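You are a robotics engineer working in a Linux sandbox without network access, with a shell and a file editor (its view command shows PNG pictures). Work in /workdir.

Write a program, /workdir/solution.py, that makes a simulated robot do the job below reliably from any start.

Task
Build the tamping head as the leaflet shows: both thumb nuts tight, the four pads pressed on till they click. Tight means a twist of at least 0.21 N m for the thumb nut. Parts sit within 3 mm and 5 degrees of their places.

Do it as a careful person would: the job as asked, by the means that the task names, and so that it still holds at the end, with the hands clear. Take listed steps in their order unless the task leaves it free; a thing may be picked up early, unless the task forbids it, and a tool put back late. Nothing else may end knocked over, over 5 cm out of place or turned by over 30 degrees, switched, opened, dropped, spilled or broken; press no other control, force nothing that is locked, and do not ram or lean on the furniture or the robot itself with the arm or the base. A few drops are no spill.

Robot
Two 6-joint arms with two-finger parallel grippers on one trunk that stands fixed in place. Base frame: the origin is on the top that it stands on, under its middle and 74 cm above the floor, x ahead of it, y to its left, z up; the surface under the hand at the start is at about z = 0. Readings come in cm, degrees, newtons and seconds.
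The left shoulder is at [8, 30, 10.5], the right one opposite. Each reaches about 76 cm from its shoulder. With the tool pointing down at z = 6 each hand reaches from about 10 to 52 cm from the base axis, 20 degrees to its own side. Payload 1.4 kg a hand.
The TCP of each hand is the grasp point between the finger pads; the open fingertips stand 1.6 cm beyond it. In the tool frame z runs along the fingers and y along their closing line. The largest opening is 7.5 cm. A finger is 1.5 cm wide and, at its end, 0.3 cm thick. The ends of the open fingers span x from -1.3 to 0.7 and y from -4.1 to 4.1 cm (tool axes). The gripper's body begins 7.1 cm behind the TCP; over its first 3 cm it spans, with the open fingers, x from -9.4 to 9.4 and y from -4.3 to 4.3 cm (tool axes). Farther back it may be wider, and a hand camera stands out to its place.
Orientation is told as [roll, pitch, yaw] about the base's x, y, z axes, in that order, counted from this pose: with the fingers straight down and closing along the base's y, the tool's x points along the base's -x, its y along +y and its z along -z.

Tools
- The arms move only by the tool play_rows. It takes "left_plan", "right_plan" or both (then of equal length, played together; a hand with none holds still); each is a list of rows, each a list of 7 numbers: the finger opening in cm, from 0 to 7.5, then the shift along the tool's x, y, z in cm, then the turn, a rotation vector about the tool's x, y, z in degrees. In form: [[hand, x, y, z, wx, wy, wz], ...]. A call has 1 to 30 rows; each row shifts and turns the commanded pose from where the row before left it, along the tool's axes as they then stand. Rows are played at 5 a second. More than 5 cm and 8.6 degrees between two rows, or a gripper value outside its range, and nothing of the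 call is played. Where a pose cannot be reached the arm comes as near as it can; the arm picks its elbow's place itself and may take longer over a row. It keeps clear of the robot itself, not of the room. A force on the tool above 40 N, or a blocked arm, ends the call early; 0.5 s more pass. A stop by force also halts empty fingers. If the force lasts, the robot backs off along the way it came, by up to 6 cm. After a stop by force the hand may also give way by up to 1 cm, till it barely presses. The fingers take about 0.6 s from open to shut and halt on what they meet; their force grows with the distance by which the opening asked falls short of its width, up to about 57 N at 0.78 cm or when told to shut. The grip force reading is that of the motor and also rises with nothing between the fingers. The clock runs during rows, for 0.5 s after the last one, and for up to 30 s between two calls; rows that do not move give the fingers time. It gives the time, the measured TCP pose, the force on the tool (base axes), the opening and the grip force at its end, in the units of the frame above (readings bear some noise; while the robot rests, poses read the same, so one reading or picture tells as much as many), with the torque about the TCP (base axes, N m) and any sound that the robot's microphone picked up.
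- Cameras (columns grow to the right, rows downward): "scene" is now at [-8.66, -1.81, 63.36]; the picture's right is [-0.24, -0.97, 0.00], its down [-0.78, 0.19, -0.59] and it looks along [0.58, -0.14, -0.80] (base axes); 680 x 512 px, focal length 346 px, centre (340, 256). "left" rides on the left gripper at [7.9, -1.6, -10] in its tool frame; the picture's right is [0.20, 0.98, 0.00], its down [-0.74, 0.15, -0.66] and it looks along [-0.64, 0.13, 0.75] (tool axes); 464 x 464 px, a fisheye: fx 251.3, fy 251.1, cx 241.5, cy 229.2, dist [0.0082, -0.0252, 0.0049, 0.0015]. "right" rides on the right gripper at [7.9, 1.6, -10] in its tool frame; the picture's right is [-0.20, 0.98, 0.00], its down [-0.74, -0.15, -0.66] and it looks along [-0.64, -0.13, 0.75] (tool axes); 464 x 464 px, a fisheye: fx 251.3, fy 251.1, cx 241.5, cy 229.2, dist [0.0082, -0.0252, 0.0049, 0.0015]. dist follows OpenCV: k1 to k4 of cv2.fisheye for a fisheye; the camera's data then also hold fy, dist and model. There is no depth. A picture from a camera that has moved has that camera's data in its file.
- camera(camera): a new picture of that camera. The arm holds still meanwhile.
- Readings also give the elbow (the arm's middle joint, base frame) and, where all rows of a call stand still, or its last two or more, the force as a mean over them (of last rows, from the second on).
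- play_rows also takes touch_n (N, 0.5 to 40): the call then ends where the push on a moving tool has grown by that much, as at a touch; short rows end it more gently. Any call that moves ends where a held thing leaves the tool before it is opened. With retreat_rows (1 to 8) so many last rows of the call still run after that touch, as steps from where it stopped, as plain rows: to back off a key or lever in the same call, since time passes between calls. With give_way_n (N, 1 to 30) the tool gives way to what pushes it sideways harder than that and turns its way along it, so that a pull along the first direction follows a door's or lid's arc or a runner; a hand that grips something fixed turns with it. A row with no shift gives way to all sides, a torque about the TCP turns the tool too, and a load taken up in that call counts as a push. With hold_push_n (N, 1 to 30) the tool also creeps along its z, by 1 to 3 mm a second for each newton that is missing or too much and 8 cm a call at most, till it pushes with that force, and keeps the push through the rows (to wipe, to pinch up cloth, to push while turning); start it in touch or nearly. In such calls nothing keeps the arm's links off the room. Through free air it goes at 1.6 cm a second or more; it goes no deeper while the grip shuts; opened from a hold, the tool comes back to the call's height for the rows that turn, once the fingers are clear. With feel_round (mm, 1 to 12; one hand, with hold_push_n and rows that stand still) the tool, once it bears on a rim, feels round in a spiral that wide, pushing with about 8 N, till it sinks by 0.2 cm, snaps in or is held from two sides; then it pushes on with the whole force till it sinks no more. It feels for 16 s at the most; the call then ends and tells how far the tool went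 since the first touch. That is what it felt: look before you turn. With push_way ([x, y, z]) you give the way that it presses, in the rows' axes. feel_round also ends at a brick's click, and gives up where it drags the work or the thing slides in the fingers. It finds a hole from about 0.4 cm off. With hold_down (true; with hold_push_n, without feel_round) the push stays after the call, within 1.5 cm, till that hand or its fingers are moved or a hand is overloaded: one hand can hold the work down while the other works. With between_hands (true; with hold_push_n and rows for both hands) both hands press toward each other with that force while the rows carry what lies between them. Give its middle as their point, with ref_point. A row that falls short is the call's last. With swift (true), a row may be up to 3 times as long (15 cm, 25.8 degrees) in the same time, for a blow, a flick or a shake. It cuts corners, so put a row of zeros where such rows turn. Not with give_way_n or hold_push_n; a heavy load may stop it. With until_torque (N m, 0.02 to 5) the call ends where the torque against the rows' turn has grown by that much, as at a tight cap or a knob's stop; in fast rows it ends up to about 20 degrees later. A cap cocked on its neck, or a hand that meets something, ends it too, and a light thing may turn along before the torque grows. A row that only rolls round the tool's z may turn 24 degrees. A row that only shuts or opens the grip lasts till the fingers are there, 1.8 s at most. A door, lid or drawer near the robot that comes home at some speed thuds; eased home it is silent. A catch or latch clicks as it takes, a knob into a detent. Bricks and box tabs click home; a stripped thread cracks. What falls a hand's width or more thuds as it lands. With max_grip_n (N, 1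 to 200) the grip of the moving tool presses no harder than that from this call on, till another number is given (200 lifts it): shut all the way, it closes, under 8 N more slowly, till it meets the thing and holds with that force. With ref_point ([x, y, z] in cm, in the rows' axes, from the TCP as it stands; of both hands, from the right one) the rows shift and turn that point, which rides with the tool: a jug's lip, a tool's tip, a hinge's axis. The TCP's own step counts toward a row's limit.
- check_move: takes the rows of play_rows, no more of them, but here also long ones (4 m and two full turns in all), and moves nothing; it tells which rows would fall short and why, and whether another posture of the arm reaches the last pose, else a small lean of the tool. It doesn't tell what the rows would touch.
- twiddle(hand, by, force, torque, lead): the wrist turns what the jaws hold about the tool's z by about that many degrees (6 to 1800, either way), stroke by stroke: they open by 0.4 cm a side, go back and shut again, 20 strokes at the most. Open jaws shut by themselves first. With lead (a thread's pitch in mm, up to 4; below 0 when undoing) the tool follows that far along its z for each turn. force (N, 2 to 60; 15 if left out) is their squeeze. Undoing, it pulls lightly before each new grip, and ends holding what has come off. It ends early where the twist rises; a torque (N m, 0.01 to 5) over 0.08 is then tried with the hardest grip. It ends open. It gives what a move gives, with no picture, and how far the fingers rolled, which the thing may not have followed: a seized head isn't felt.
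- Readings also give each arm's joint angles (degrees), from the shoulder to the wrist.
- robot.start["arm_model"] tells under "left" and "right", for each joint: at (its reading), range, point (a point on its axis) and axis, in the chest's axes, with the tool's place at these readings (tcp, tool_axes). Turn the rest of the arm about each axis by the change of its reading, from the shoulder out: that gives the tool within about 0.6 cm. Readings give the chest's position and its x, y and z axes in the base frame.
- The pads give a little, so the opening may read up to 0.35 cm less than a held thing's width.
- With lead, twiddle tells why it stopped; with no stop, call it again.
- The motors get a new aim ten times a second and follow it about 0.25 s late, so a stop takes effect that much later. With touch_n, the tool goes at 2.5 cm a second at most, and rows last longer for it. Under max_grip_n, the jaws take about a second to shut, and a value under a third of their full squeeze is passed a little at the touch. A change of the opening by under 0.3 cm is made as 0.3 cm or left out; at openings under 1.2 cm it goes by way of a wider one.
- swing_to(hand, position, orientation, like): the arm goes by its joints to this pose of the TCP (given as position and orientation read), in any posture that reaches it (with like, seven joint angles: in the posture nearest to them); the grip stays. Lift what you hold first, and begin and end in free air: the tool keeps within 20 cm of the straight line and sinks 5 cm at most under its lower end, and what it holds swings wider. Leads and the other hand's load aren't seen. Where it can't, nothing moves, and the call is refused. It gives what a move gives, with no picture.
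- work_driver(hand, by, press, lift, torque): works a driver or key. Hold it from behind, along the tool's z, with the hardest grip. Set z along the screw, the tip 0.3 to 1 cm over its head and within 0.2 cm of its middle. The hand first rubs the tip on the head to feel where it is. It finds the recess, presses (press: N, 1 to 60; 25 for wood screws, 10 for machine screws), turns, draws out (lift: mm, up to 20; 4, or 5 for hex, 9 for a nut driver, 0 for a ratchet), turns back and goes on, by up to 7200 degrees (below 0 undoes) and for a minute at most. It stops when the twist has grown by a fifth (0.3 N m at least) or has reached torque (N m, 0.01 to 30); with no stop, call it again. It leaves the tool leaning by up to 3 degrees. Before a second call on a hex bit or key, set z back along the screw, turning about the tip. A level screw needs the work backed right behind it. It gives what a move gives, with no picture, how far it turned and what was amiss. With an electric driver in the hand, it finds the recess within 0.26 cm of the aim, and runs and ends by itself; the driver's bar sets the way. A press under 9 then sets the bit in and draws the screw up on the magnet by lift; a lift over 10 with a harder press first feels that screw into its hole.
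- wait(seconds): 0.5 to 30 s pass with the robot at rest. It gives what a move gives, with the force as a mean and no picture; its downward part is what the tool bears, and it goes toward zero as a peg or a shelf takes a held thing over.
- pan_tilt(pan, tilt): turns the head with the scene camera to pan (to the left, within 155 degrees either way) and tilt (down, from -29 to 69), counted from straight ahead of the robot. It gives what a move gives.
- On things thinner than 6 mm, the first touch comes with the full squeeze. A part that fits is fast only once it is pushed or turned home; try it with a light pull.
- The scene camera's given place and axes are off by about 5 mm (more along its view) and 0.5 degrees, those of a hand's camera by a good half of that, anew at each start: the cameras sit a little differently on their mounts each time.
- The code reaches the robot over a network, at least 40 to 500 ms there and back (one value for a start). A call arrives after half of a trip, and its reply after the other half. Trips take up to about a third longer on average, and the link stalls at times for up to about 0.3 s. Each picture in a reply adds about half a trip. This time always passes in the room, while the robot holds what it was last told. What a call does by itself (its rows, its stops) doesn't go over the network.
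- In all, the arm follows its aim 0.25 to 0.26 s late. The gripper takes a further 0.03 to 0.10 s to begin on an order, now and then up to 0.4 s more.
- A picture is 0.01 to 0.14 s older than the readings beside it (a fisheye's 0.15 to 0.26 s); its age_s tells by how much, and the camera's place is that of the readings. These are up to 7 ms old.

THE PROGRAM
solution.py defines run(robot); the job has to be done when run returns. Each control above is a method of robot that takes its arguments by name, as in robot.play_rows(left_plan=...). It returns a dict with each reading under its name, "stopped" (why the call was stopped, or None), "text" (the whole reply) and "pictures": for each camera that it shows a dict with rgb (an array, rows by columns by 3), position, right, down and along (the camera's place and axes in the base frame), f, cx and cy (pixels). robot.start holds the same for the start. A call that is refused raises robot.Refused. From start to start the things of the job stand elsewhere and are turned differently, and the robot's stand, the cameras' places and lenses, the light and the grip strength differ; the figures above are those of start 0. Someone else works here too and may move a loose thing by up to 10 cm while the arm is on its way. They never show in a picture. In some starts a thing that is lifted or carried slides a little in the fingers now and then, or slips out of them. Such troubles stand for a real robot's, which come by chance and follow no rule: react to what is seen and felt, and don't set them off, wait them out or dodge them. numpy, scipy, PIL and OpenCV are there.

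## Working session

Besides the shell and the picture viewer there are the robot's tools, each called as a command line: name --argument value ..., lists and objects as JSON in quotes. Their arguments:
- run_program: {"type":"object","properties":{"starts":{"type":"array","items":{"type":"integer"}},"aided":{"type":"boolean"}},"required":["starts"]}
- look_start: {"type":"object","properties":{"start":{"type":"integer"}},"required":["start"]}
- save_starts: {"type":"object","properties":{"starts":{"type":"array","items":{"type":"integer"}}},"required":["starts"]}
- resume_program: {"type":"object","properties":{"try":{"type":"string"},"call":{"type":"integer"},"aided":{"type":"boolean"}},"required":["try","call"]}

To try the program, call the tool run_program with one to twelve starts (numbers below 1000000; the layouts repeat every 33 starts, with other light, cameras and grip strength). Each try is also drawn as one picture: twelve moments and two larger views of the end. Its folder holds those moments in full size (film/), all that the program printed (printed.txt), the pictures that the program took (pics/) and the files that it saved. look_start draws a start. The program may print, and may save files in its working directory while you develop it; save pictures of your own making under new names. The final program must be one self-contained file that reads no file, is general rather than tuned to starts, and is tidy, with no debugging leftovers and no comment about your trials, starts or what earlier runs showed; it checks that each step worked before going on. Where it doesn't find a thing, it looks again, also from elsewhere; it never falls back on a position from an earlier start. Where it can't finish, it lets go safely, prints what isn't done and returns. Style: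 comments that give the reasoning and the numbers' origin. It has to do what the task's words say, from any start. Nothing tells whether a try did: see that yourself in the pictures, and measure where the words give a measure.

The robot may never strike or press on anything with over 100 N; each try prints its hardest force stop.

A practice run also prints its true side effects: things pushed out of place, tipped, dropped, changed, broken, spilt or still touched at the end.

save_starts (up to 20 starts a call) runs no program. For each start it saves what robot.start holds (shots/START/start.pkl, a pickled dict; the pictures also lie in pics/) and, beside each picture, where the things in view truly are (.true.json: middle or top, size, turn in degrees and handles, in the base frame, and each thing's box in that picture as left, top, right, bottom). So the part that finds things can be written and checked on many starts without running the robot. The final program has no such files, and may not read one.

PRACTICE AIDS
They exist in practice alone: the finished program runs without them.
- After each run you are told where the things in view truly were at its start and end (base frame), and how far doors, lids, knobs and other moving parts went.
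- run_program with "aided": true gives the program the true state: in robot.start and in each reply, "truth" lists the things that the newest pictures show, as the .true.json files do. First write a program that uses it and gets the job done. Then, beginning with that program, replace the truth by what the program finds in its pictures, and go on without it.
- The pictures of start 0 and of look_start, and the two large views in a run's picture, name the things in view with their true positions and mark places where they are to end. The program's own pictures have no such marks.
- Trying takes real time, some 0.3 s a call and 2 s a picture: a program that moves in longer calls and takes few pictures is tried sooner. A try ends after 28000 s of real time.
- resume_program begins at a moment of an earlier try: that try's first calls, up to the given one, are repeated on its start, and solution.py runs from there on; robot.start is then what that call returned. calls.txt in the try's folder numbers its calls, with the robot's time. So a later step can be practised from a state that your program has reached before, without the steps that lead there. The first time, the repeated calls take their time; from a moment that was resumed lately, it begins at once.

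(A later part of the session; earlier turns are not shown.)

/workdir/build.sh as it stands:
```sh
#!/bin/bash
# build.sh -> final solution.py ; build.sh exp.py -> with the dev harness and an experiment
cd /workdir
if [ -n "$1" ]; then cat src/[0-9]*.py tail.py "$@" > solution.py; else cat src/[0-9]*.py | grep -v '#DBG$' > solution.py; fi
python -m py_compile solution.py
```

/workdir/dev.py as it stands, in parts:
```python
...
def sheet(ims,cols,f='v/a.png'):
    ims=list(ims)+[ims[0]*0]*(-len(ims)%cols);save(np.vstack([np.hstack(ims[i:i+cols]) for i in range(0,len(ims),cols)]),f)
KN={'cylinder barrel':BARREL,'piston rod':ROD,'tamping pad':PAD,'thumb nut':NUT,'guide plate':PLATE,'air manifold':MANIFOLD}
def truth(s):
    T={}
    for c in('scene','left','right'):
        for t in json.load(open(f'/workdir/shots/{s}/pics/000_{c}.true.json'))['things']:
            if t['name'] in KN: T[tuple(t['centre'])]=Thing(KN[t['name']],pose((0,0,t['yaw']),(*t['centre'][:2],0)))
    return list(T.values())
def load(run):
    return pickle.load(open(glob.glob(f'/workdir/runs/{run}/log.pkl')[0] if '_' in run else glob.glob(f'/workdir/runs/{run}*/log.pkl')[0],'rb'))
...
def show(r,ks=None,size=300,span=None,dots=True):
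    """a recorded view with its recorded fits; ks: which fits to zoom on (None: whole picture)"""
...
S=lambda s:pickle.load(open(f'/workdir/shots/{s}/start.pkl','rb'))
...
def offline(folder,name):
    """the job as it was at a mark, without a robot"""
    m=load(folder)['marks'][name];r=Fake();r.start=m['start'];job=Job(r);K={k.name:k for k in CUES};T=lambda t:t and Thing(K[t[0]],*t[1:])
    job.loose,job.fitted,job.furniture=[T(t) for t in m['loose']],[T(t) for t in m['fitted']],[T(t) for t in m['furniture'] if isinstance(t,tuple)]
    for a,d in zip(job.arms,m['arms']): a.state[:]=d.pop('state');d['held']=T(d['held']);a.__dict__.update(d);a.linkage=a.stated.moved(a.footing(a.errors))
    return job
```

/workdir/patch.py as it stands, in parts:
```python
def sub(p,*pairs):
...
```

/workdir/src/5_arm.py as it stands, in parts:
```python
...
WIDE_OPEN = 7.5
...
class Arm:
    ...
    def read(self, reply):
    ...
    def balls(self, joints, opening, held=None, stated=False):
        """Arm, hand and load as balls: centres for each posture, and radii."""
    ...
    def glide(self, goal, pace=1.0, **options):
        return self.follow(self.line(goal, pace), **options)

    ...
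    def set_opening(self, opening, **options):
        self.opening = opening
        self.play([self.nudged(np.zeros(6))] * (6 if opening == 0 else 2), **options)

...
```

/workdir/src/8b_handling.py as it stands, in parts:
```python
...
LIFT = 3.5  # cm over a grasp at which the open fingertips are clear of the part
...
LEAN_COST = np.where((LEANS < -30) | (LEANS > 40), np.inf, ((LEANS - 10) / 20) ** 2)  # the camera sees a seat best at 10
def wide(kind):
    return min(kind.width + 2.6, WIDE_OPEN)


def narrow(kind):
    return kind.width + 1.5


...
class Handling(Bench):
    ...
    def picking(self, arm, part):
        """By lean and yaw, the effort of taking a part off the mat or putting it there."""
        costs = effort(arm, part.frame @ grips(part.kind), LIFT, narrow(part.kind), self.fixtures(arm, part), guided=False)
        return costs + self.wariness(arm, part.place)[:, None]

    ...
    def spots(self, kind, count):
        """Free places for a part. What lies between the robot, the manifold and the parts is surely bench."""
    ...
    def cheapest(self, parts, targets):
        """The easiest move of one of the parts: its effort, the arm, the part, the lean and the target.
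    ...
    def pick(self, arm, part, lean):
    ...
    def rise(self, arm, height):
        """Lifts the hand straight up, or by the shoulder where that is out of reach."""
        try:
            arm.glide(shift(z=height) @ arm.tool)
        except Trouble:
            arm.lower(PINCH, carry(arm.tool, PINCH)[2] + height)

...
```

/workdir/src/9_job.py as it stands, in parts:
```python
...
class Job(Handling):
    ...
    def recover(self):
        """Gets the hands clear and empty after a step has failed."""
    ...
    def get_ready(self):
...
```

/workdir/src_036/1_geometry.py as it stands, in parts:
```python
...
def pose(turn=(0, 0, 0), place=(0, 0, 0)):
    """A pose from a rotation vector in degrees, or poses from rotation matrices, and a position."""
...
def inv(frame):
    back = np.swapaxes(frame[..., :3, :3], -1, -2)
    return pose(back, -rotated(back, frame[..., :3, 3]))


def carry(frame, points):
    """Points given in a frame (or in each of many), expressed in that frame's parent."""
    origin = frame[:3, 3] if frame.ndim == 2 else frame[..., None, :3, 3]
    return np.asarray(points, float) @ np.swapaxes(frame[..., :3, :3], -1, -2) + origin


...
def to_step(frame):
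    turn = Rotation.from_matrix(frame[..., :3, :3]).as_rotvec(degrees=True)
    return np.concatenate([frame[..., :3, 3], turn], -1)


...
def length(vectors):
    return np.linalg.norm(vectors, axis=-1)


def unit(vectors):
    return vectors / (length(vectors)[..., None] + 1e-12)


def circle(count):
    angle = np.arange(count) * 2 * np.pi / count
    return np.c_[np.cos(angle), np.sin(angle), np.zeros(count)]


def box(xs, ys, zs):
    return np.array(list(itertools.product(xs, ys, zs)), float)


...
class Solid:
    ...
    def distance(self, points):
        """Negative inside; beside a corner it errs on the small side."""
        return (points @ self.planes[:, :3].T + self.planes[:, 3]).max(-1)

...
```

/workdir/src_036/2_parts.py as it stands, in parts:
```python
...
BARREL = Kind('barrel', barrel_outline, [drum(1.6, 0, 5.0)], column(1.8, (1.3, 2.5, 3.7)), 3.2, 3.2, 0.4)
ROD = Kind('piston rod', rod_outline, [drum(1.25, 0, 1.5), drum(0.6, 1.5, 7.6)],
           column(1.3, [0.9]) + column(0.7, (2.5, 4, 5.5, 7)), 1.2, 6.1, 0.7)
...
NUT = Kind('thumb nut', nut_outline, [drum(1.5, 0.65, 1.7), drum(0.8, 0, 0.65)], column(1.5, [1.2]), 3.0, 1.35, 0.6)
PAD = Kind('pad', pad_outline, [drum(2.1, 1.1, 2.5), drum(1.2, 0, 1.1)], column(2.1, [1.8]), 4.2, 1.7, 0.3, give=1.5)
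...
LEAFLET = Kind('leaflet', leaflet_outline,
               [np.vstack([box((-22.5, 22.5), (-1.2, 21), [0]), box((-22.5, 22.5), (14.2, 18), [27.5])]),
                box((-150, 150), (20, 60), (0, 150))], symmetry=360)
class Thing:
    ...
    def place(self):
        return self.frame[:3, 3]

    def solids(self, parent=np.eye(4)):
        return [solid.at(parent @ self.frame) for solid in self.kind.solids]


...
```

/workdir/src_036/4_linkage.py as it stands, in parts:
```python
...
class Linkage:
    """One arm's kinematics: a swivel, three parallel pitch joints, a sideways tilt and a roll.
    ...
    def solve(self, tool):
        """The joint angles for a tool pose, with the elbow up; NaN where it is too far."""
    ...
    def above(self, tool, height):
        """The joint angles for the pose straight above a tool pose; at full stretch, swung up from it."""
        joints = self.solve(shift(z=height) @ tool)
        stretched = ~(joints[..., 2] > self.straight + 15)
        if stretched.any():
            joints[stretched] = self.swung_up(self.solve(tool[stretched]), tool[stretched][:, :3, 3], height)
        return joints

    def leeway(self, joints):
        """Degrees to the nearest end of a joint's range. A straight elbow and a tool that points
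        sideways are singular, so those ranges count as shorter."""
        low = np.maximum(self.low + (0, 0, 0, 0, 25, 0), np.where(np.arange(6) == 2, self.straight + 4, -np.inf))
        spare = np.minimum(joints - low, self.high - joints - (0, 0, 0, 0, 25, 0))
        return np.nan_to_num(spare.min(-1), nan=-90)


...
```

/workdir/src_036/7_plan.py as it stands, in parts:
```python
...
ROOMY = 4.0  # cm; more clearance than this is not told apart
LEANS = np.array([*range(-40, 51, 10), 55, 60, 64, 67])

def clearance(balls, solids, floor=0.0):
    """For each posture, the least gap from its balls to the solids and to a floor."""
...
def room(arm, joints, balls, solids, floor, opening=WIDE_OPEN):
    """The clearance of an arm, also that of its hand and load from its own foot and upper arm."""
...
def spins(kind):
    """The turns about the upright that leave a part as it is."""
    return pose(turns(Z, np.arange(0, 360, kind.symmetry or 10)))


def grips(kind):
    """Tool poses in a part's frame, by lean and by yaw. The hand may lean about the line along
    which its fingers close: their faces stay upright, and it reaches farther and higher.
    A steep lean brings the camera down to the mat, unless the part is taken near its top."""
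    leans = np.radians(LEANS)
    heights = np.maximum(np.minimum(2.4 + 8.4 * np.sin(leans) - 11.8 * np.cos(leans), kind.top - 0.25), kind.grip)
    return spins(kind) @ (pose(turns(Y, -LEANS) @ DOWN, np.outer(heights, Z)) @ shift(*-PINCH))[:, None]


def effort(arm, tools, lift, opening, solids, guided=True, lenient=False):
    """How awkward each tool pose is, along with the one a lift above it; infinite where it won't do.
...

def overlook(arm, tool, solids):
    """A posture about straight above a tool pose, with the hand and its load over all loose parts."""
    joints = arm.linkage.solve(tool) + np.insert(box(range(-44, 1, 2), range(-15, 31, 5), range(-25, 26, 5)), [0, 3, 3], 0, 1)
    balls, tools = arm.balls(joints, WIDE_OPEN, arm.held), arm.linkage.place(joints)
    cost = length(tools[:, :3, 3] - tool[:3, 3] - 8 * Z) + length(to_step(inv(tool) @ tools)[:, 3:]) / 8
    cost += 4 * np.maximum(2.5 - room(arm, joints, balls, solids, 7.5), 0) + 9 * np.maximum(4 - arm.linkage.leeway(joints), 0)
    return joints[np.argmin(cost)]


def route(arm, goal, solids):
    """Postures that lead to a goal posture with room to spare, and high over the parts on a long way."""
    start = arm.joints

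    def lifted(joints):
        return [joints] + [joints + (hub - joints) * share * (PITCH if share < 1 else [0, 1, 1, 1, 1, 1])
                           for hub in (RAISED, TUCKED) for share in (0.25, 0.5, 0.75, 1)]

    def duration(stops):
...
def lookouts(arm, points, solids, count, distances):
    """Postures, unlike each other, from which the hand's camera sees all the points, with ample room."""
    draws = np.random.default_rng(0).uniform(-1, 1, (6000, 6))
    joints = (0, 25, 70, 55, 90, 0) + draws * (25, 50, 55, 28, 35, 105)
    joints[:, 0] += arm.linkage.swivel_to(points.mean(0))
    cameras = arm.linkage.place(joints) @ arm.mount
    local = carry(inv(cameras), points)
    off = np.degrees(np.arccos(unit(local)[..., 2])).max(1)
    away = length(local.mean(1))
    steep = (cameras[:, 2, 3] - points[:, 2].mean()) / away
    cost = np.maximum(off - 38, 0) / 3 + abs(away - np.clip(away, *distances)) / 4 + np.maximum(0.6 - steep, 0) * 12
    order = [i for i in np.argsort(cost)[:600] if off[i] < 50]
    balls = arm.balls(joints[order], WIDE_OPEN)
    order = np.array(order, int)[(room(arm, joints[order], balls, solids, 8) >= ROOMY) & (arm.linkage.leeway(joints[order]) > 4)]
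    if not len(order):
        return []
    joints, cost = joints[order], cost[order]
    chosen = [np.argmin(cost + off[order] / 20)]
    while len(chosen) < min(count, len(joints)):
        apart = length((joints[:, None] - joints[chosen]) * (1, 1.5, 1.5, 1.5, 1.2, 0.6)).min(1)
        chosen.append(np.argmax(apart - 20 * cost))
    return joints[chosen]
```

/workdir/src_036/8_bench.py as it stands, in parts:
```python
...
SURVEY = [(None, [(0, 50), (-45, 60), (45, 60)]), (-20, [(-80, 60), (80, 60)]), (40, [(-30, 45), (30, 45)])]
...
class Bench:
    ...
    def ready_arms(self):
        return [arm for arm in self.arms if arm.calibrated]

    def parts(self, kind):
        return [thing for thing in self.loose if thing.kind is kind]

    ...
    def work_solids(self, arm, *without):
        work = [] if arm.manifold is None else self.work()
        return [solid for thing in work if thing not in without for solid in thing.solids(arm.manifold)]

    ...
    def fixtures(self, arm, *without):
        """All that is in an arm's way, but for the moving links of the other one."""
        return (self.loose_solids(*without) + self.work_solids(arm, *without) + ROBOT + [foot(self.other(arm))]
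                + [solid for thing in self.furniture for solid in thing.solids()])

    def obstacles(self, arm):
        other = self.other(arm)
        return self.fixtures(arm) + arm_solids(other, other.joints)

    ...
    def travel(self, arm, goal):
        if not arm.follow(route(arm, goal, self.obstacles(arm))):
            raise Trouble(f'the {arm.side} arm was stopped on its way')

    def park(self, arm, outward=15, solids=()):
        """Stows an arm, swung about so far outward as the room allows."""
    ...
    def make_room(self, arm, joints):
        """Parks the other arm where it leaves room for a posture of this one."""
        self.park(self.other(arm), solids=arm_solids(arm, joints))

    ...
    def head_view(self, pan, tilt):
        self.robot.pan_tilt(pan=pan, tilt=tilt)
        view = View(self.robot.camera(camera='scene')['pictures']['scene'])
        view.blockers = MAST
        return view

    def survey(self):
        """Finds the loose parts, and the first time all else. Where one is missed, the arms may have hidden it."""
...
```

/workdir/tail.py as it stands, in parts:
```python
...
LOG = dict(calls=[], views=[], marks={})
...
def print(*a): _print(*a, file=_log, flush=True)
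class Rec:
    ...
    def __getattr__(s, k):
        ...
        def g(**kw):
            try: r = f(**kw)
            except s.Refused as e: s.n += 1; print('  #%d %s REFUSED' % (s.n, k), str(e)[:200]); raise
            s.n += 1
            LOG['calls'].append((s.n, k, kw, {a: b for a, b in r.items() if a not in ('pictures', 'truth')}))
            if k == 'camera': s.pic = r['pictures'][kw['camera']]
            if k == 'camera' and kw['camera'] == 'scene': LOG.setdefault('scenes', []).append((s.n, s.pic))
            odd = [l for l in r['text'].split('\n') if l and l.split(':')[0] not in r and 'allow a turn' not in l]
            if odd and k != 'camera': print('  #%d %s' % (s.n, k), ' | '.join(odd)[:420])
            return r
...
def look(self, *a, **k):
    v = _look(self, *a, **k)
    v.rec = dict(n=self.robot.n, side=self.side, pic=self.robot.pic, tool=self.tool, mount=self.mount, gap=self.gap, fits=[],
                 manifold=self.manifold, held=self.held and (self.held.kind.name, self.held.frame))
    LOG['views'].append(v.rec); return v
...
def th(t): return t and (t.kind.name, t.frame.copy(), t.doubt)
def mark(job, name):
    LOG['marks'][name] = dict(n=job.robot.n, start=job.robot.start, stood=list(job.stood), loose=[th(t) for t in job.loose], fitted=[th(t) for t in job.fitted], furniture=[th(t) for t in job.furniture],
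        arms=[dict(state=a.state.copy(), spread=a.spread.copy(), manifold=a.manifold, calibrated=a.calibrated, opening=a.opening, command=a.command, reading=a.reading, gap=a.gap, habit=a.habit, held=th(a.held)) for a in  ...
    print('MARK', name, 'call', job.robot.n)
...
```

```bash
cd /workdir && cat > t.py <<'E'
from dev import *
st=S(0);print(st['arm_model']['left']['range'])
for s in range(33):
    T=truth(s);st=S(s);P=[Linkage(st,h).points[0][:2] for h in('left','right')]
    r=sorted([(round(min(length(t.place[:2]-p) for p in P),1),t.kind.name[-3:]) for t in T],reverse=True)
    print(s,len(T),[(float(a),b) for a,b in r[:3]])
E
python t.py
```

```text
[[-148.0, 173.0], [-88.0, 118.0], [0.0, 0.0], [2.0, 175.0], [-88.0, 88.0], [2.0, 178.0], [-118.0, 118.0]]
0 16 [(57.1, 'rod'), (50.8, 'rel'), (49.9, 'rel')]
1 16 [(60.1, 'rel'), (44.4, 'pad'), (39.3, 'rod')]
2 16 [(58.3, 'rod'), (51.4, 'rel'), (47.6, 'rel')]
3 16 [(53.8, 'rel'), (49.7, 'rod'), (46.8, 'rod')]
4 16 [(58.4, 'rod'), (48.0, 'rod'), (44.7, 'rod')]
5 15 [(52.6, 'rel'), (47.7, 'rel'), (47.7, 'nut')]
6 16 [(52.0, 'pad'), (48.8, 'rod'), (45.7, 'nut')]
7 16 [(49.7, 'rod'), (45.3, 'rel'), (35.8, 'old')]
8 15 [(51.6, 'rod'), (50.2, 'rod'), (46.5, 'rod')]
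9 16 [(70.5, 'rod'), (59.4, 'rel'), (53.6, 'rod')]
10 16 [(53.3, 'rod'), (47.4, 'pad'), (44.5, 'rod')]
11 16 [(48.1, 'nut'), (47.0, 'rel'), (45.4, 'pad')]
12 15 [(47.9, 'pad'), (47.7, 'nut'), (41.8, 'pad')]
13 16 [(73.3, 'rod'), (60.8, 'rod'), (56.2, 'rel')]
14 16 [(70.6, 'rod'), (62.3, 'rod'), (56.8, 'rel')]
15 16 [(73.6, 'rel'), (70.5, 'rel'), (66.3, 'rel')]
16 16 [(47.7, 'pad'), (43.8, 'rod'), (43.2, 'nut')]
17 16 [(55.6, 'pad'), (54.8, 'pad'), (49.4, 'nut')]
18 16 [(48.9, 'nut'), (43.9, 'pad'), (42.8, 'old')]
19 16 [(53.8, 'rod'), (48.1, 'rod'), (42.6, 'nut')]
20 16 [(50.9, 'rel'), (48.9, 'nut'), (48.6, 'pad')]
21 16 [(51.7, 'pad'), (46.0, 'pad'), (44.5, 'rod')]
22 15 [(69.8, 'pad'), (61.5, 'pad'), (59.5, 'nut')]
23 16 [(60.2, 'rod'), (58.9, 'rel'), (51.0, 'rel')]
24 16 [(70.4, 'rel'), (64.0, 'rod'), (54.1, 'rod')]
25 16 [(59.5, 'rel'), (57.1, 'rel'), (52.2, 'rod')]
26 16 [(53.3, 'pad'), (46.0, 'rel'), (40.9, 'rod')]
27 16 [(44.6, 'rod'), (43.4, 'pad'), (39.9, 'rod')]
28 15 [(54.3, 'pad'), (50.2, 'rod'), (41.5, 'rel')]
29 16 [(45.8, 'rod'), (43.7, 'rel'), (41.6, 'pad')]
30 16 [(51.1, 'rel'), (50.7, 'pad'), (46.4, 'rod')]
31 16 [(48.8, 'rod'), (46.4, 'pad'), (45.2, 'rel')]
32 16 [(48.1, 'rel'), (46.3, 'rod'), (44.3, 'old')]
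```

```bash
cd /workdir && cat > t.py <<'E'
from dev import *
def why(job,arm,part):
    kind=part.kind;T=part.frame@grips(kind)
    names=[];sol=[]
    for t in job.loose:
        if t is not part: names+=[t.kind.name[-4:]+str(t.place[:2].round())]*len(t.kind.solids);sol+=t.solids()
    for t in job.furniture: names+=[t.kind.name[:6]+str(i) for i in range(len(t.kind.solids))];sol+=t.solids()
    w=job.work_solids(arm);names+=['work']*len(w);sol+=w
    for i,lean in enumerate(LEANS):
        if lean<50: continue
        J=np.stack([arm.linkage.solve(T[i]),arm.linkage.above(T[i],LIFT)]);lee=arm.linkage.leeway(J-arm.errors[:6]).min(0)
        for k in np.flatnonzero(lee>-5):
            b=arm.balls(J[:,k],narrow(kind));g=[clearance(b,[s],-9).min() for s in sol];m=np.argmin(g)
            low=(b[0][...,2]-b[1])[0];print('   lean',lean,'yaw',k*10,'lee %.1f'%lee[k],names[m],'%.2f'%g[m],'low %.2f r%.1f'%(low.min(),b[1][low.argmin()]),J[0,k].round())
for f,m in('036_start13','trouble247'),('036_start15','trouble151'),('036_start9','trouble275'):
    job=offline(f,m);arm=job.arms[0];print(f,[(t.kind.name,to_step(t.frame)[[0,1,5]].round(1)) for t in job.furniture[:2]])
    for p in job.loose:
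        r=length((p.place-arm.linkage.points[0])[:2])
        if r>68 and p.place[1]>0: print(' ',p.kind.name,p.place,'r %.1f'%r);why(job,arm,p)
for s in 9,13,15:
  for c in ('scene',):
    print(s,[(t['name'],t['centre'],t['yaw']) for t in json.load(open(f'shots/{s}/pics/000_{c}.true.json'))['things'] if t['name'] not in KN])
E
python t.py
```

```text
036_start13 [('leaflet', array([  49.5,   -3.4, -133.8])), ('piston holder', array([65. , 29.2, 45.1]))]
  piston rod [78.73 25.81  0.11] r 73.8
   lean 67 yaw 0 lee 8.9 piston0 -0.12 low 1.37 r1.6 [ 4. 74. 26. 13. 94.  2.]
   lean 67 yaw 350 lee 6.8 piston0 -0.12 low 1.37 r1.6 [ 2. 75. 24. 14. 82. -3.]
036_start15 [('leaflet', array([  53.4,   -2.1, -135. ])), ('piston holder', array([65.7, 28.9, 44.5]))]
  barrel [79.65 30.18  0.08] r 74.2
   lean 67 yaw 0 lee 3.4 piston0 -1.81 low 0.08 r1.6 [ 0. 79. 21. 14. 90.  0.]
  barrel [74.75 14.48 -0.06] r 71.1
   lean 60 yaw 0 lee 14.1 leafle0 -1.24 low 0.75 r1.6 [ 16.  71.  32.  18. 103.   8.]
   lean 60 yaw 330 lee 8.0 piston0 -1.13 low 0.75 r1.6 [  9.  74.  26.  22.  72. -10.]
   lean 60 yaw 340 lee 18.3 leafle0 -0.54 low 0.75 r1.6 [11. 69. 36. 15. 82. -4.]
   lean 60 yaw 350 lee 19.6 leafle0 -1.12 low 0.75 r1.6 [14. 69. 37. 14. 93.  2.]
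   lean 64 yaw 0 lee 19.1 leafle0 -1.32 low 0.70 r1.6 [ 16.  66.  44.   8. 104.   8.]
   lean 64 yaw 10 lee 15.0 leafle0 -1.73 low 0.70 r1.6 [ 18.  71.  33.  16. 115.  14.]
   lean 64 yaw 320 lee 2.5 piston0 -1.19 low 0.70 r1.6 [  7.  77.  20.  23.  60. -16.]
   lean 64 yaw 330 lee 14.4 piston0 -1.14 low 0.70 r1.6 [ 9. 68. 40. 10. 71. -9.]
   lean 64 yaw 340 lee 22.6 leafle0 -0.11 low 0.70 r1.6 [11. 65. 47.  5. 82. -4.]
   lean 64 yaw 350 lee 23.8 leafle0 -0.80 low 0.70 r1.6 [14. 64. 48.  5. 93.  2.]
   lean 67 yaw 0 lee 28.1 leafle0 -1.36 low -0.06 r1.6 [ 16.  64.  51.  -0. 104.   7.]
   lean 67 yaw 10 lee 17.7 leafle0 -1.80 low -0.06 r1.6 [ 18.  68.  42.   6. 116.  12.]
   lean 67 yaw 320 lee 17.9 piston0 -1.73 low -0.06 r1.6 [  7.  71.  36.  11.  59. -14.]
   lean 67 yaw 330 lee 24.8 piston0 -1.00 low -0.06 r1.6 [ 9. 65. 48.  2. 70. -8.]
   lean 67 yaw 340 lee 30.8 leafle0 -0.14 low -0.06 r1.6 [11. 63. 53. -2. 81. -3.]
   lean 67 yaw 350 lee 31.7 leafle0 -0.84 low -0.06 r1.6 [14. 62. 54. -3. 93.  2.]
036_start9 [('leaflet', array([  54.5,   -2.7, -135.2])), ('piston holder', array([66.1, 29.3, 45.1]))]
  piston rod [76.36 41.05  0.56] r 69.9
   lean 60 yaw 0 lee 22.0 late[34. 22.] 4.00 low 3.66 r1.6 [-12.  63.  39.  18.  80.  -6.]
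   lean 60 yaw 10 lee 12.8 piston0 3.79 low 3.66 r1.6 [-9. 62. 41. 17. 90.  0.]
   lean 60 yaw 20 lee 21.4 piston0 1.77 low 3.66 r1.6 [ -7.  64.  38.  19. 101.   7.]
   lean 60 yaw 30 lee 9.0 piston0 1.77 low 3.66 r1.6 [ -5.  70.  26.  27. 111.  13.]
   lean 60 yaw 350 lee 11.3 late[34. 22.] 4.00 low 3.66 r1.6 [-14.  68.  28.  26.  69. -12.]
   lean 64 yaw 0 lee 26.2 late[34. 22.] 4.00 low 2.68 r1.6 [-12.  59.  50.   7.  79.  -5.]
   lean 64 yaw 10 lee 28.5 piston0 3.71 low 2.68 r1.6 [-9. 58. 52.  6. 91.  0.]
   lean 64 yaw 20 lee 25.7 piston0 1.48 low 2.68 r1.6 [ -7.  59.  50.   8. 102.   6.]
   lean 64 yaw 30 lee 15.8 piston0 0.79 low 2.68 r1.6 [ -5.  63.  43.  13. 113.  12.]
   lean 64 yaw 40 lee 4.6 piston0 0.79 low 2.68 r1.6 [ -2.  73.  22.  27. 123.  19.]
   lean 64 yaw 340 lee 9.3 late[34. 22.] 4.00 low 2.68 r1.6 [-16.  71.  26.  24.  58. -18.]
   lean 64 yaw 350 lee 17.4 late[34. 22.] 4.00 low 2.68 r1.6 [-14.  62.  44.  12.  68. -11.]
   lean 67 yaw 0 lee 34.1 late[34. 22.] 4.00 low 1.95 r1.6 [-12.  57.  57.  -0.  79.  -5.]
   lean 67 yaw 10 lee 36.0 piston0 3.63 low 1.95 r1.6 [-9. 56. 58. -1. 91.  0.]
   lean 67 yaw 20 lee 33.7 piston0 1.42 low 1.95 r1.6 [ -7.  57.  56.   0. 102.   5.]
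   lean 67 yaw 30 lee 26.3 piston0 0.06 low 1.95 r1.6 [ -4.  60.  50.   5. 113.  11.]
   lean 67 yaw 40 lee 19.7 piston0 0.06 low 1.95 r1.6 [ -2.  67.  37.  15. 124.  17.]
   lean 67 yaw 340 lee 21.7 late[34. 22.] 4.00 low 1.95 r1.6 [-16.  66.  39.  14.  57. -16.]
   lean 67 yaw 350 lee 27.4 late[34. 22.] 4.00 low 1.95 r1.6 [-14.  60.  51.   4.  68. -10.]
9 []
13 []
15 []
```

```bash
cd /workdir && cat > t2.py <<'E'
from dev import *
ims=[]
for f,ns in ('036_start9',(242,253,275,277)),('036_start13',(243,246)),('036_start15',(142,150)):
    L=load(f)
    for n in ns:
        r=min(L['views'],key=lambda r:abs(r['n']-n));ims.append(show(r,None,400));print(f,r['n'],[(x['name'],round(float(x['share']),2),int(x['count']),x['frame'][:3,3].round(1)) for x in r['fits']])
sheet(ims,4)
E
python t2.py
```

```text
036_start9 242 [('rod_outline', 0.27, 11, array([78. , 40.4,  0.2]))]
036_start9 253 [('rod_outline', 0.23, 6, array([77.2, 40.2,  0.1]))]
036_start9 275 [('rod_outline', 0.73, 40, array([76.4, 41. ,  0.6]))]
036_start9 277 [('rod_outline', 0.19, 5, array([75.9, 41.9,  0.5]))]
036_start13 243 [('rod_outline', 0.92, 24, array([78.4, 26.1,  0.1]))]
036_start13 245 [('holder_outline', 0.3, 21, array([65.6, 29. , -0.3])), ('rod_outline', 0.9, 52, array([78.7, 25.8,  0.1]))]
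036_start15 142 [('barrel_outline', 1.0, 47, array([74.9, 14.5,  0. ]))]
036_start15 149 [('leaflet_outline', 1.0, 59, array([53.4, -2.1,  0. ])), ('barrel_outline', 0.98, 47, array([74.7, 14.5, -0.1]))]
```

View /workdir/v/a.png

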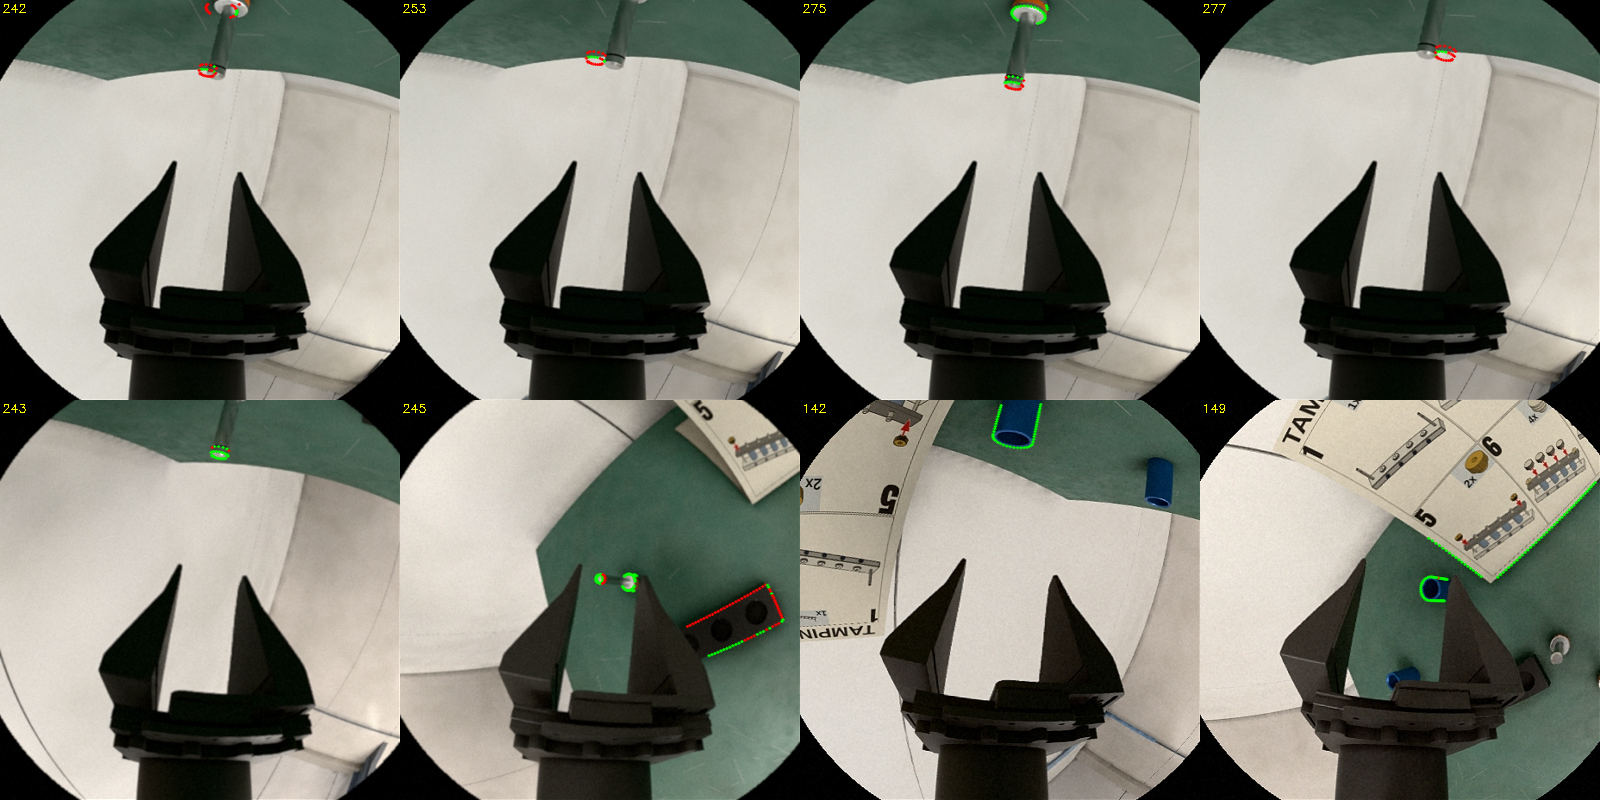

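```bash
cd /workdir && cat > t2.py <<'E'
from dev import *
L=load('036_start13');r=[r for r in L['views'] if r['n']==245][0]
ims=[show(r,[0],500)]
import collections
for f in ('036_start9','036_start15','036_start14','036_start1','036_start2'):
    for r in load(f)['views']:
        for k,x in enumerate(r['fits']):
            if x['name']=='holder_outline':
                print(f,r['n'],round(float(x['share']),2),int(x['count']),x['frame'][:3,3].round(1))
                if len(ims)<2 and x['count']>30: ims.append(show(r,[k],500))
p=sorted(glob.glob('runs/032_start13/film/*'))[-1];a=np.array(Image.open(p).convert('RGB'));print(a.shape);ims.append(cv2.resize(a,(500,500)))
sheet(ims,3)
E
python t2.py
```

```text
036_start9 177 1.0 128 [66.  29.1  0.2]
036_start9 213 1.0 108 [66.1 29.3  0.1]
036_start15 73 1.0 24 [65.9 29.   0.1]
036_start15 126 0.54 47 [65.8 28.9  0.1]
036_start15 144 0.57 47 [65.7 28.9  0.1]
036_start15 162 0.56 48 [65.8 28.9  0.1]
036_start15 180 0.53 46 [65.7 28.9  0.1]
036_start1 49 0.99 80 [41.5  7.2 -0.1]
036_start1 73 0.98 89 [41.5  7.4  0.1]
036_start1 150 0.99 112 [41.3  7.   0.2]
036_start1 237 1.0 128 [41.3  7.1  0.1]
036_start2 92 0.93 104 [40.8 17.2  0.2]
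036_start2 154 1.0 125 [40.7 17.4  0.2]
036_start2 210 0.91 117 [41.  17.   0.2]
(400, 640, 3)
```

View /workdir/v/a.png

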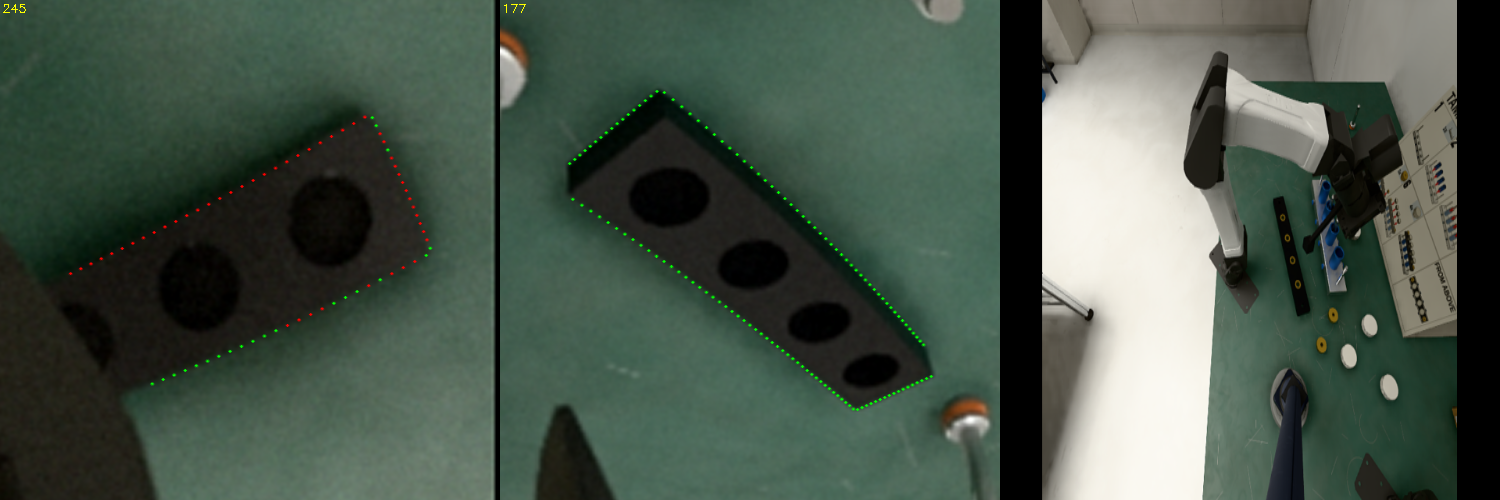

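```bash
cd /workdir && cat > p2.py <<'E'
from patch import sub
sub('7_plan.py',
("def overlook(", "def route("),
'''def overlook(arm, tool, solids):
    """A posture about straight above a tool pose, with the hand and its load over all loose parts, and
    with the mat under that pose well within the picture."""
    changes = box(range(-44, 1, 2), range(-15, 31, 5), range(-25, 46, 5))
    joints = arm.linkage.solve(tool) + np.insert(changes, [0, 3, 3], 0, 1)
    balls, tools = arm.balls(joints, WIDE_OPEN, arm.held), arm.linkage.place(joints)
    cost = length(tools[:, :3, 3] - tool[:3, 3] - 8 * Z) + length(to_step(inv(tool) @ tools)[:, 3:]) / 8
    cost += np.maximum(off_axis(tools @ arm.mount, [tool[:3, 3] * (1, 1, 0)]) - 33, 0) / 2
    cost += 4 * np.maximum(2.5 - room(arm, joints, balls, solids, 7.5), 0)
    return joints[np.argmin(cost + 9 * np.maximum(4 - arm.linkage.leeway(joints), 0))]


''',
"def overlook(", '''def off_axis(cameras, points):
    """For each camera pose, how many degrees off its axis the outermost of some points lies."""
    return np.degrees(np.arccos(unit(carry(inv(cameras), points))[..., 2])).max(-1)


def overlook(''',
"""    local = carry(inv(cameras), points)
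    off = np.degrees(np.arccos(unit(local)[..., 2])).max(1)
    away = length(local.mean(1))
""", """    off, away = off_axis(cameras, points), length(cameras[:, :3, 3] - points.mean(0))
""",
"""    A steep lean brings the camera down to the mat, unless the part is taken near its top.\"\"\"""",
"""    A steep lean brings the camera down among the things on the mat, unless the part is taken near its top.\"\"\"""",
"np.minimum(2.4 + 8.4", "np.minimum(4.2 + 8.4")
sub('2_parts.py', "box((-22.5, 22.5), (-1.2, 21), [0]), box((-22.5, 22.5), (14.2, 18), [27.5])", "box((-22, 22), (-1.2, 21), [0]), box((-22, 22), (14.2, 18), [27.5])")
E
python p2.py
python - <<'E'
s=open('/workdir/tail.py').read()
s=s.replace("""            s.n += 1
            LOG['calls']""","""            s.n += 1
            if s.n > 1500: raise RuntimeError('too many calls')
            if r.get('heard'): print('  #%d heard' % s.n, r['heard'])
            if k == 'camera' and 'truth' in r: LOG.setdefault('truth', {})[s.n] = r['truth']
            LOG['calls']""")
s=s.replace("odd = [l for l in r['text'].split('\\n') if l and l.split(':')[0] not in r and 'allow a turn' not in l]","odd = [l for l in r['text'].split('\\n') if l and l.split(':')[0] not in r and 'allow a turn' not in l]")
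s+='''
def start_number(robot, among):
    for s in among:
        st = pickle.load(open('/workdir/shots/%d/start.pkl' % s, 'rb'))
        if np.allclose(st['left_joint angles'] + st['right_joint angles'], robot.start['left_joint angles'] + robot.start['right_joint angles'], atol=.25): return s
'''
open('/workdir/tail.py','w').write(s)
E
cat > e8.py <<'E'
whole = main
def topple(job, kind, rng):
    arm, part, lean, _ = job.cheapest(job.parts(kind), [(a, LEAN_COST, None) for a in job.ready_arms()])[1:]
    job.pick(arm, part, lean)
    R = kind.solids[0].corners[:, 0].max(); opts = []
    others = np.array([t.place for t in job.loose + job.fallen] + list(carry(arm.manifold, box(range(-15, 16, 5), [0], [0]))))
    yaw = rng.uniform(0, 360)
    for spot in job.spots(kind, 150):
        room_ = length(others - spot.place).min()
        for turn in (0, 180, 90, 270):
            frame = spot.frame @ pose((0, 0, yaw + turn)) @ pose((0, 48, 0), (0, 0, {BARREL: 1.5, ROD: 1.25, NUT: 1.0, PAD: 1.3}[kind]))
            tools = frame @ spins(kind) @ inv(arm.held.frame); tools = tools[abs(tools[:, 2, 1]) < .1]
            c = effort(arm, tools, LIFT, wide(kind), job.fixtures(arm), False, True)
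            opts.append((c.min() + max(13 - room_, 0) * 3 + (turn > 0) * 2 + (spot.place[0] < 18) * 4, tools[c.argmin()], spot))
    c, tool, spot = min(opts, key=lambda o: o[0]); print('topple', kind.name, c, spot.place)
    job.make_room(arm, arm.linkage.solve(tool))
    job.travel(arm, arm.linkage.above(tool, LIFT)); arm.glide(tool, .5)
    arm.set_opening(WIDE_OPEN); arm.held = None
    job.rise(arm, 4); job.fallen.append(spot)
    for joints in lookouts(arm, spot.place + 7 * circle(4), job.obstacles(arm), 4, (14, 24)):
        job.travel(arm, joints); v = arm.look(); v.rec['fallen'] = (kind.name, spot.place)
def main(robot):
    s = start_number(robot, (0, 7, 20, 29))
    if s is None: return whole(robot)
    job = Job(robot); job.get_ready(); job.fallen = []; rng = np.random.default_rng(s)
    for kind in BARREL, ROD, NUT, PAD:
        for _ in range(3):
            try: topple(job, kind, rng); break
            except Trouble as t:
                print('TROUBLE', t); job.recover()
                if job.mislaid: job.survey()
    for arm in job.arms: job.park(arm)
    for pan, tilt in SURVEY[0][1]: job.head_view(pan, tilt)
    LOG['fallen'] = [th(t) for t in job.fallen]
    mark(job, 'fallen')
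E
./build.sh e8.py && cat > t.py <<'E'
from dev import *
A=np.array([S(s)['left_joint angles']+S(s)['right_joint angles'] for s in range(33)])
print([ (s,[int(t) for t in np.flatnonzero(abs(A-A[s]).max(1)<.3)]) for s in (0,7,20,29)])
for f,m in('036_start13','trouble247'),('036_start15','trouble151'),('036_start9','trouble275'),('036_start1','rel0'):
    job=offline(f,m);arm=job.arms[f=='036_start1']
    for p in job.loose:
        r=length((p.place-arm.linkage.points[0])[:2])
        if r>68 and p.place[1]>0 or (f=='036_start1' and p.kind is ROD):
            c=job.picking(arm,p);print(f,p.kind.name,p.place,c.min(1))
            if c.min()<np.inf:
                i,k=np.unravel_index(c.argmin(),c.shape);T=(p.frame@grips(p.kind))[i,k];t=time.time();j=overlook(arm,T,job.obstacles(arm));P=arm.linkage.place(j)
                print('   ',LEANS[i],j,P[:3,3]-T[:3,3],off_axis(P@arm.mount,[p.place]),length(to_step(inv(T)@P)[3:]),'%.1fs'%(time.time()-t))
E
python t.py
```

```text
[(0, [0]), (7, [6, 7]), (20, [2, 5, 10, 11, 12, 16, 18, 19, 20, 21, 22, 26, 27, 29, 30, 31]), (29, [2, 5, 10, 11, 12, 16, 18, 19, 20, 21, 22, 26, 27, 29, 30, 31])]
036_start13 piston rod [78.73 25.81  0.11] [inf inf inf inf inf inf inf inf inf inf inf inf inf inf]
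036_start15 barrel [79.65 30.18  0.08] [inf inf inf inf inf inf inf inf inf inf inf inf inf inf]
036_start15 barrel [74.75 14.48 -0.06] [inf inf inf inf inf inf inf inf inf inf inf inf inf inf]
036_start9 piston rod [76.36 41.05  0.56] [ inf  inf  inf  inf  inf  inf  inf  inf  inf  inf  inf 0.03 0.   0.  ]
    64 [-9.3  53.81 36.53 41.85 90.52  0.35] [-6.31 -1.04  4.96] 31.54716392308927 16.000000000077414 0.3s
036_start1 piston rod [34.43  2.82  0.2 ] [0.69 0.54 0.46 0.47 0.82 0.   0.   0.   0.   0.   0.   0.   0.   0.  ]
    10 [50.37 32.35 56.34 79.74 90.23  0.42] [-0.51 -0.65  7.91] 27.65102781864234 1.9999999999761262 0.4s
036_start1 piston rod [32.82  9.6   0.64] [0.85 0.68 0.56 1.13 1.92 0.98 0.   0.   0.   0.21 0.25 0.29 0.32 0.35]
    20 [57.1  34.72 55.7  70.05 89.1  -2.78] [-0.38 -0.61  6.55] 30.231524966020427 1.2765840113600388e-09 0.4s
036_start1 piston rod [23.3   2.17  0.15] [0.69 0.45 0.37 0.28 0.12 0.   0.   0.   0.   0.01 0.01 0.01 0.01 0.01]
    10 [63.55 16.94 79.06 72.47 90.68  3.55] [0.01 0.01 7.74] 29.193860041001425 1.99999999997487 0.4s
036_start1 piston rod [16.25  7.75  0.  ] [3.36 0.55 0.39 0.33 0.31 0.   0.   0.   0.   0.   0.   0.   0.01 0.01]
    10 [77.01 23.39 70.42 74.65 89.43 -2.94] [-0.06 -0.23  7.84] 28.77993777634879 1.9999999999722236 0.3s
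```

```bash
cd /workdir && python - <<'E'
s=open('/workdir/tail.py').read()
i=s.index("        if np.allclose(st['left_joint")
s=s[:i]+"""        a, b = (cv2.resize(np.asarray(x['pictures']['scene']['rgb'], np.float32), (68, 51), interpolation=cv2.INTER_AREA) for x in (st, robot.start))
        if abs(a - b).mean() < 2: return s
"""
open('/workdir/tail.py','w').write(s)
E
cat > why.py <<'E'
from dev import *
def why(job,arm,part,least=50):
    kind=part.kind;T=part.frame@grips(kind)
    names=[];sol=[]
    for t in job.loose:
        if t is not part: names+=[t.kind.name[-4:]+str(t.place[:2].round())]*len(t.kind.solids);sol+=t.solids()
    for t in job.furniture: names+=[t.kind.name[:6]+str(i) for i in range(len(t.kind.solids))];sol+=t.solids()
    w=job.work_solids(arm);names+=['work']*len(w);sol+=w
    for i,lean in enumerate(LEANS):
        if lean<least: continue
        J=np.stack([arm.linkage.solve(T[i]),arm.linkage.above(T[i],LIFT)]);lee=arm.linkage.leeway(J-arm.errors[:6]).min(0)
        for k in np.flatnonzero(lee>0):
            b=arm.balls(J[:,k],narrow(kind));g=[clearance(b,[s],-9).min() for s in sol];m=np.argmin(g)
            if g[m]<-.7: continue
            d=sol[m].distance(b[0])-b[1];w=np.unravel_index(d.argmin(),d.shape)
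            low=(b[0][...,2]-b[1])[0];print('   lean',lean,'yaw',k*10,'lee %.1f'%lee[k],names[m],'%.2f'%g[m],'ball',w[0],w[1]-len(b[1]),b[0][w],b[1][w[1]],'low %.2f'%(low.min()),J[0,k].round())
if __name__=='__main__':
  for f,m in('036_start13','trouble247'),('036_start15','trouble151'):
    job=offline(f,m);arm=job.arms[0]
    for p in job.loose:
        r=length((p.place-arm.linkage.points[0])[:2])
        if r>68 and p.place[1]>0: print(' ',p.kind.name,p.place,'r %.1f'%r);why(job,arm,p)
E
python why.py
```

```text
  piston rod [78.73 25.81  0.11] r 73.8
   lean 67 yaw 0 lee 2.2 piston0 1.10 ball 0 -12 [64.87 24.2   4.19] 1.6 low 2.59 [ 4. 76. 19. 18. 94.  2.]
  barrel [79.65 30.18  0.08] r 74.2
  barrel [74.75 14.48 -0.06] r 71.1
   lean 60 yaw 330 lee 3.3 piston0 -0.16 ball 0 -12 [61.15 20.48  3.33] 1.6 low 1.73 [  9.  76.  21.  25.  72. -10.]
   lean 60 yaw 340 lee 16.1 leafle0 -0.06 ball 0 -58 [70.3  12.77  6.29] 0.8500000000000001 low 1.73 [11. 69. 34. 17. 82. -4.]
   lean 60 yaw 350 lee 17.6 leafle0 -0.62 ball 0 -58 [70.67 12.02  6.29] 0.8500000000000001 low 1.73 [14. 69. 35. 16. 93.  2.]
   lean 64 yaw 340 lee 22.6 leafle0 -0.10 ball 0 -58 [70.2  12.8   6.04] 0.8500000000000001 low 0.70 [11. 65. 47.  5. 82. -4.]
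   lean 64 yaw 350 lee 23.8 leafle0 -0.68 ball 0 -58 [70.57 12.04  6.04] 0.8500000000000001 low 0.70 [14. 64. 48.  5. 93.  2.]
   lean 67 yaw 340 lee 30.8 leafle0 -0.14 ball 0 -58 [70.14 12.82  5.84] 0.8500000000000001 low -0.06 [11. 63. 53. -2. 81. -3.]
```

```bash
cd /workdir && sed -i 's/55, 60, 64, 67\])/55, 60, 64, 67, 70])/' src/7_plan.py && python why.py | head -4 && ./build.sh e8.py && cat > t.py <<'E'
import pickle,cv2,numpy as np
I=[cv2.resize(np.asarray(pickle.load(open(f'shots/{s}/start.pkl','rb'))['pictures']['scene']['rgb'],np.float32),(68,51),interpolation=cv2.INTER_AREA) for s in range(33)]
print([(s,sorted(round(float(abs(I[s]-b).mean()),1) for b in I)[1]) for s in (0,7,20,29)])
L=pickle.load(open('runs/036_start1/log.pkl','rb'));b=cv2.resize(np.asarray(L['marks']['ready']['start']['pictures']['scene']['rgb'],np.float32),(68,51),interpolation=cv2.INTER_AREA);print(abs(b-I[1]).mean())
E
python t.py
```

```text
  piston rod [78.73 25.81  0.11] r 73.8
   lean 67 yaw 0 lee 2.2 piston0 1.10 ball 0 -12 [64.87 24.2   4.19] 1.6 low 2.59 [ 4. 76. 19. 18. 94.  2.]
   lean 70 yaw 0 lee 18.7 piston0 0.41 ball 0 -12 [65.06 24.2   3.5 ] 1.6 low 1.90 [ 4. 69. 36.  5. 94.  2.]
   lean 70 yaw 10 lee 11.3 piston0 1.49 ball 0 -12 [65.55 21.85  3.5 ] 1.6 low 1.90 [  7.  73.  28.  10. 105.   6.]
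[(0, 36.9), (7, 33.1), (20, 26.8), (29, 41.3)]
0.0
```

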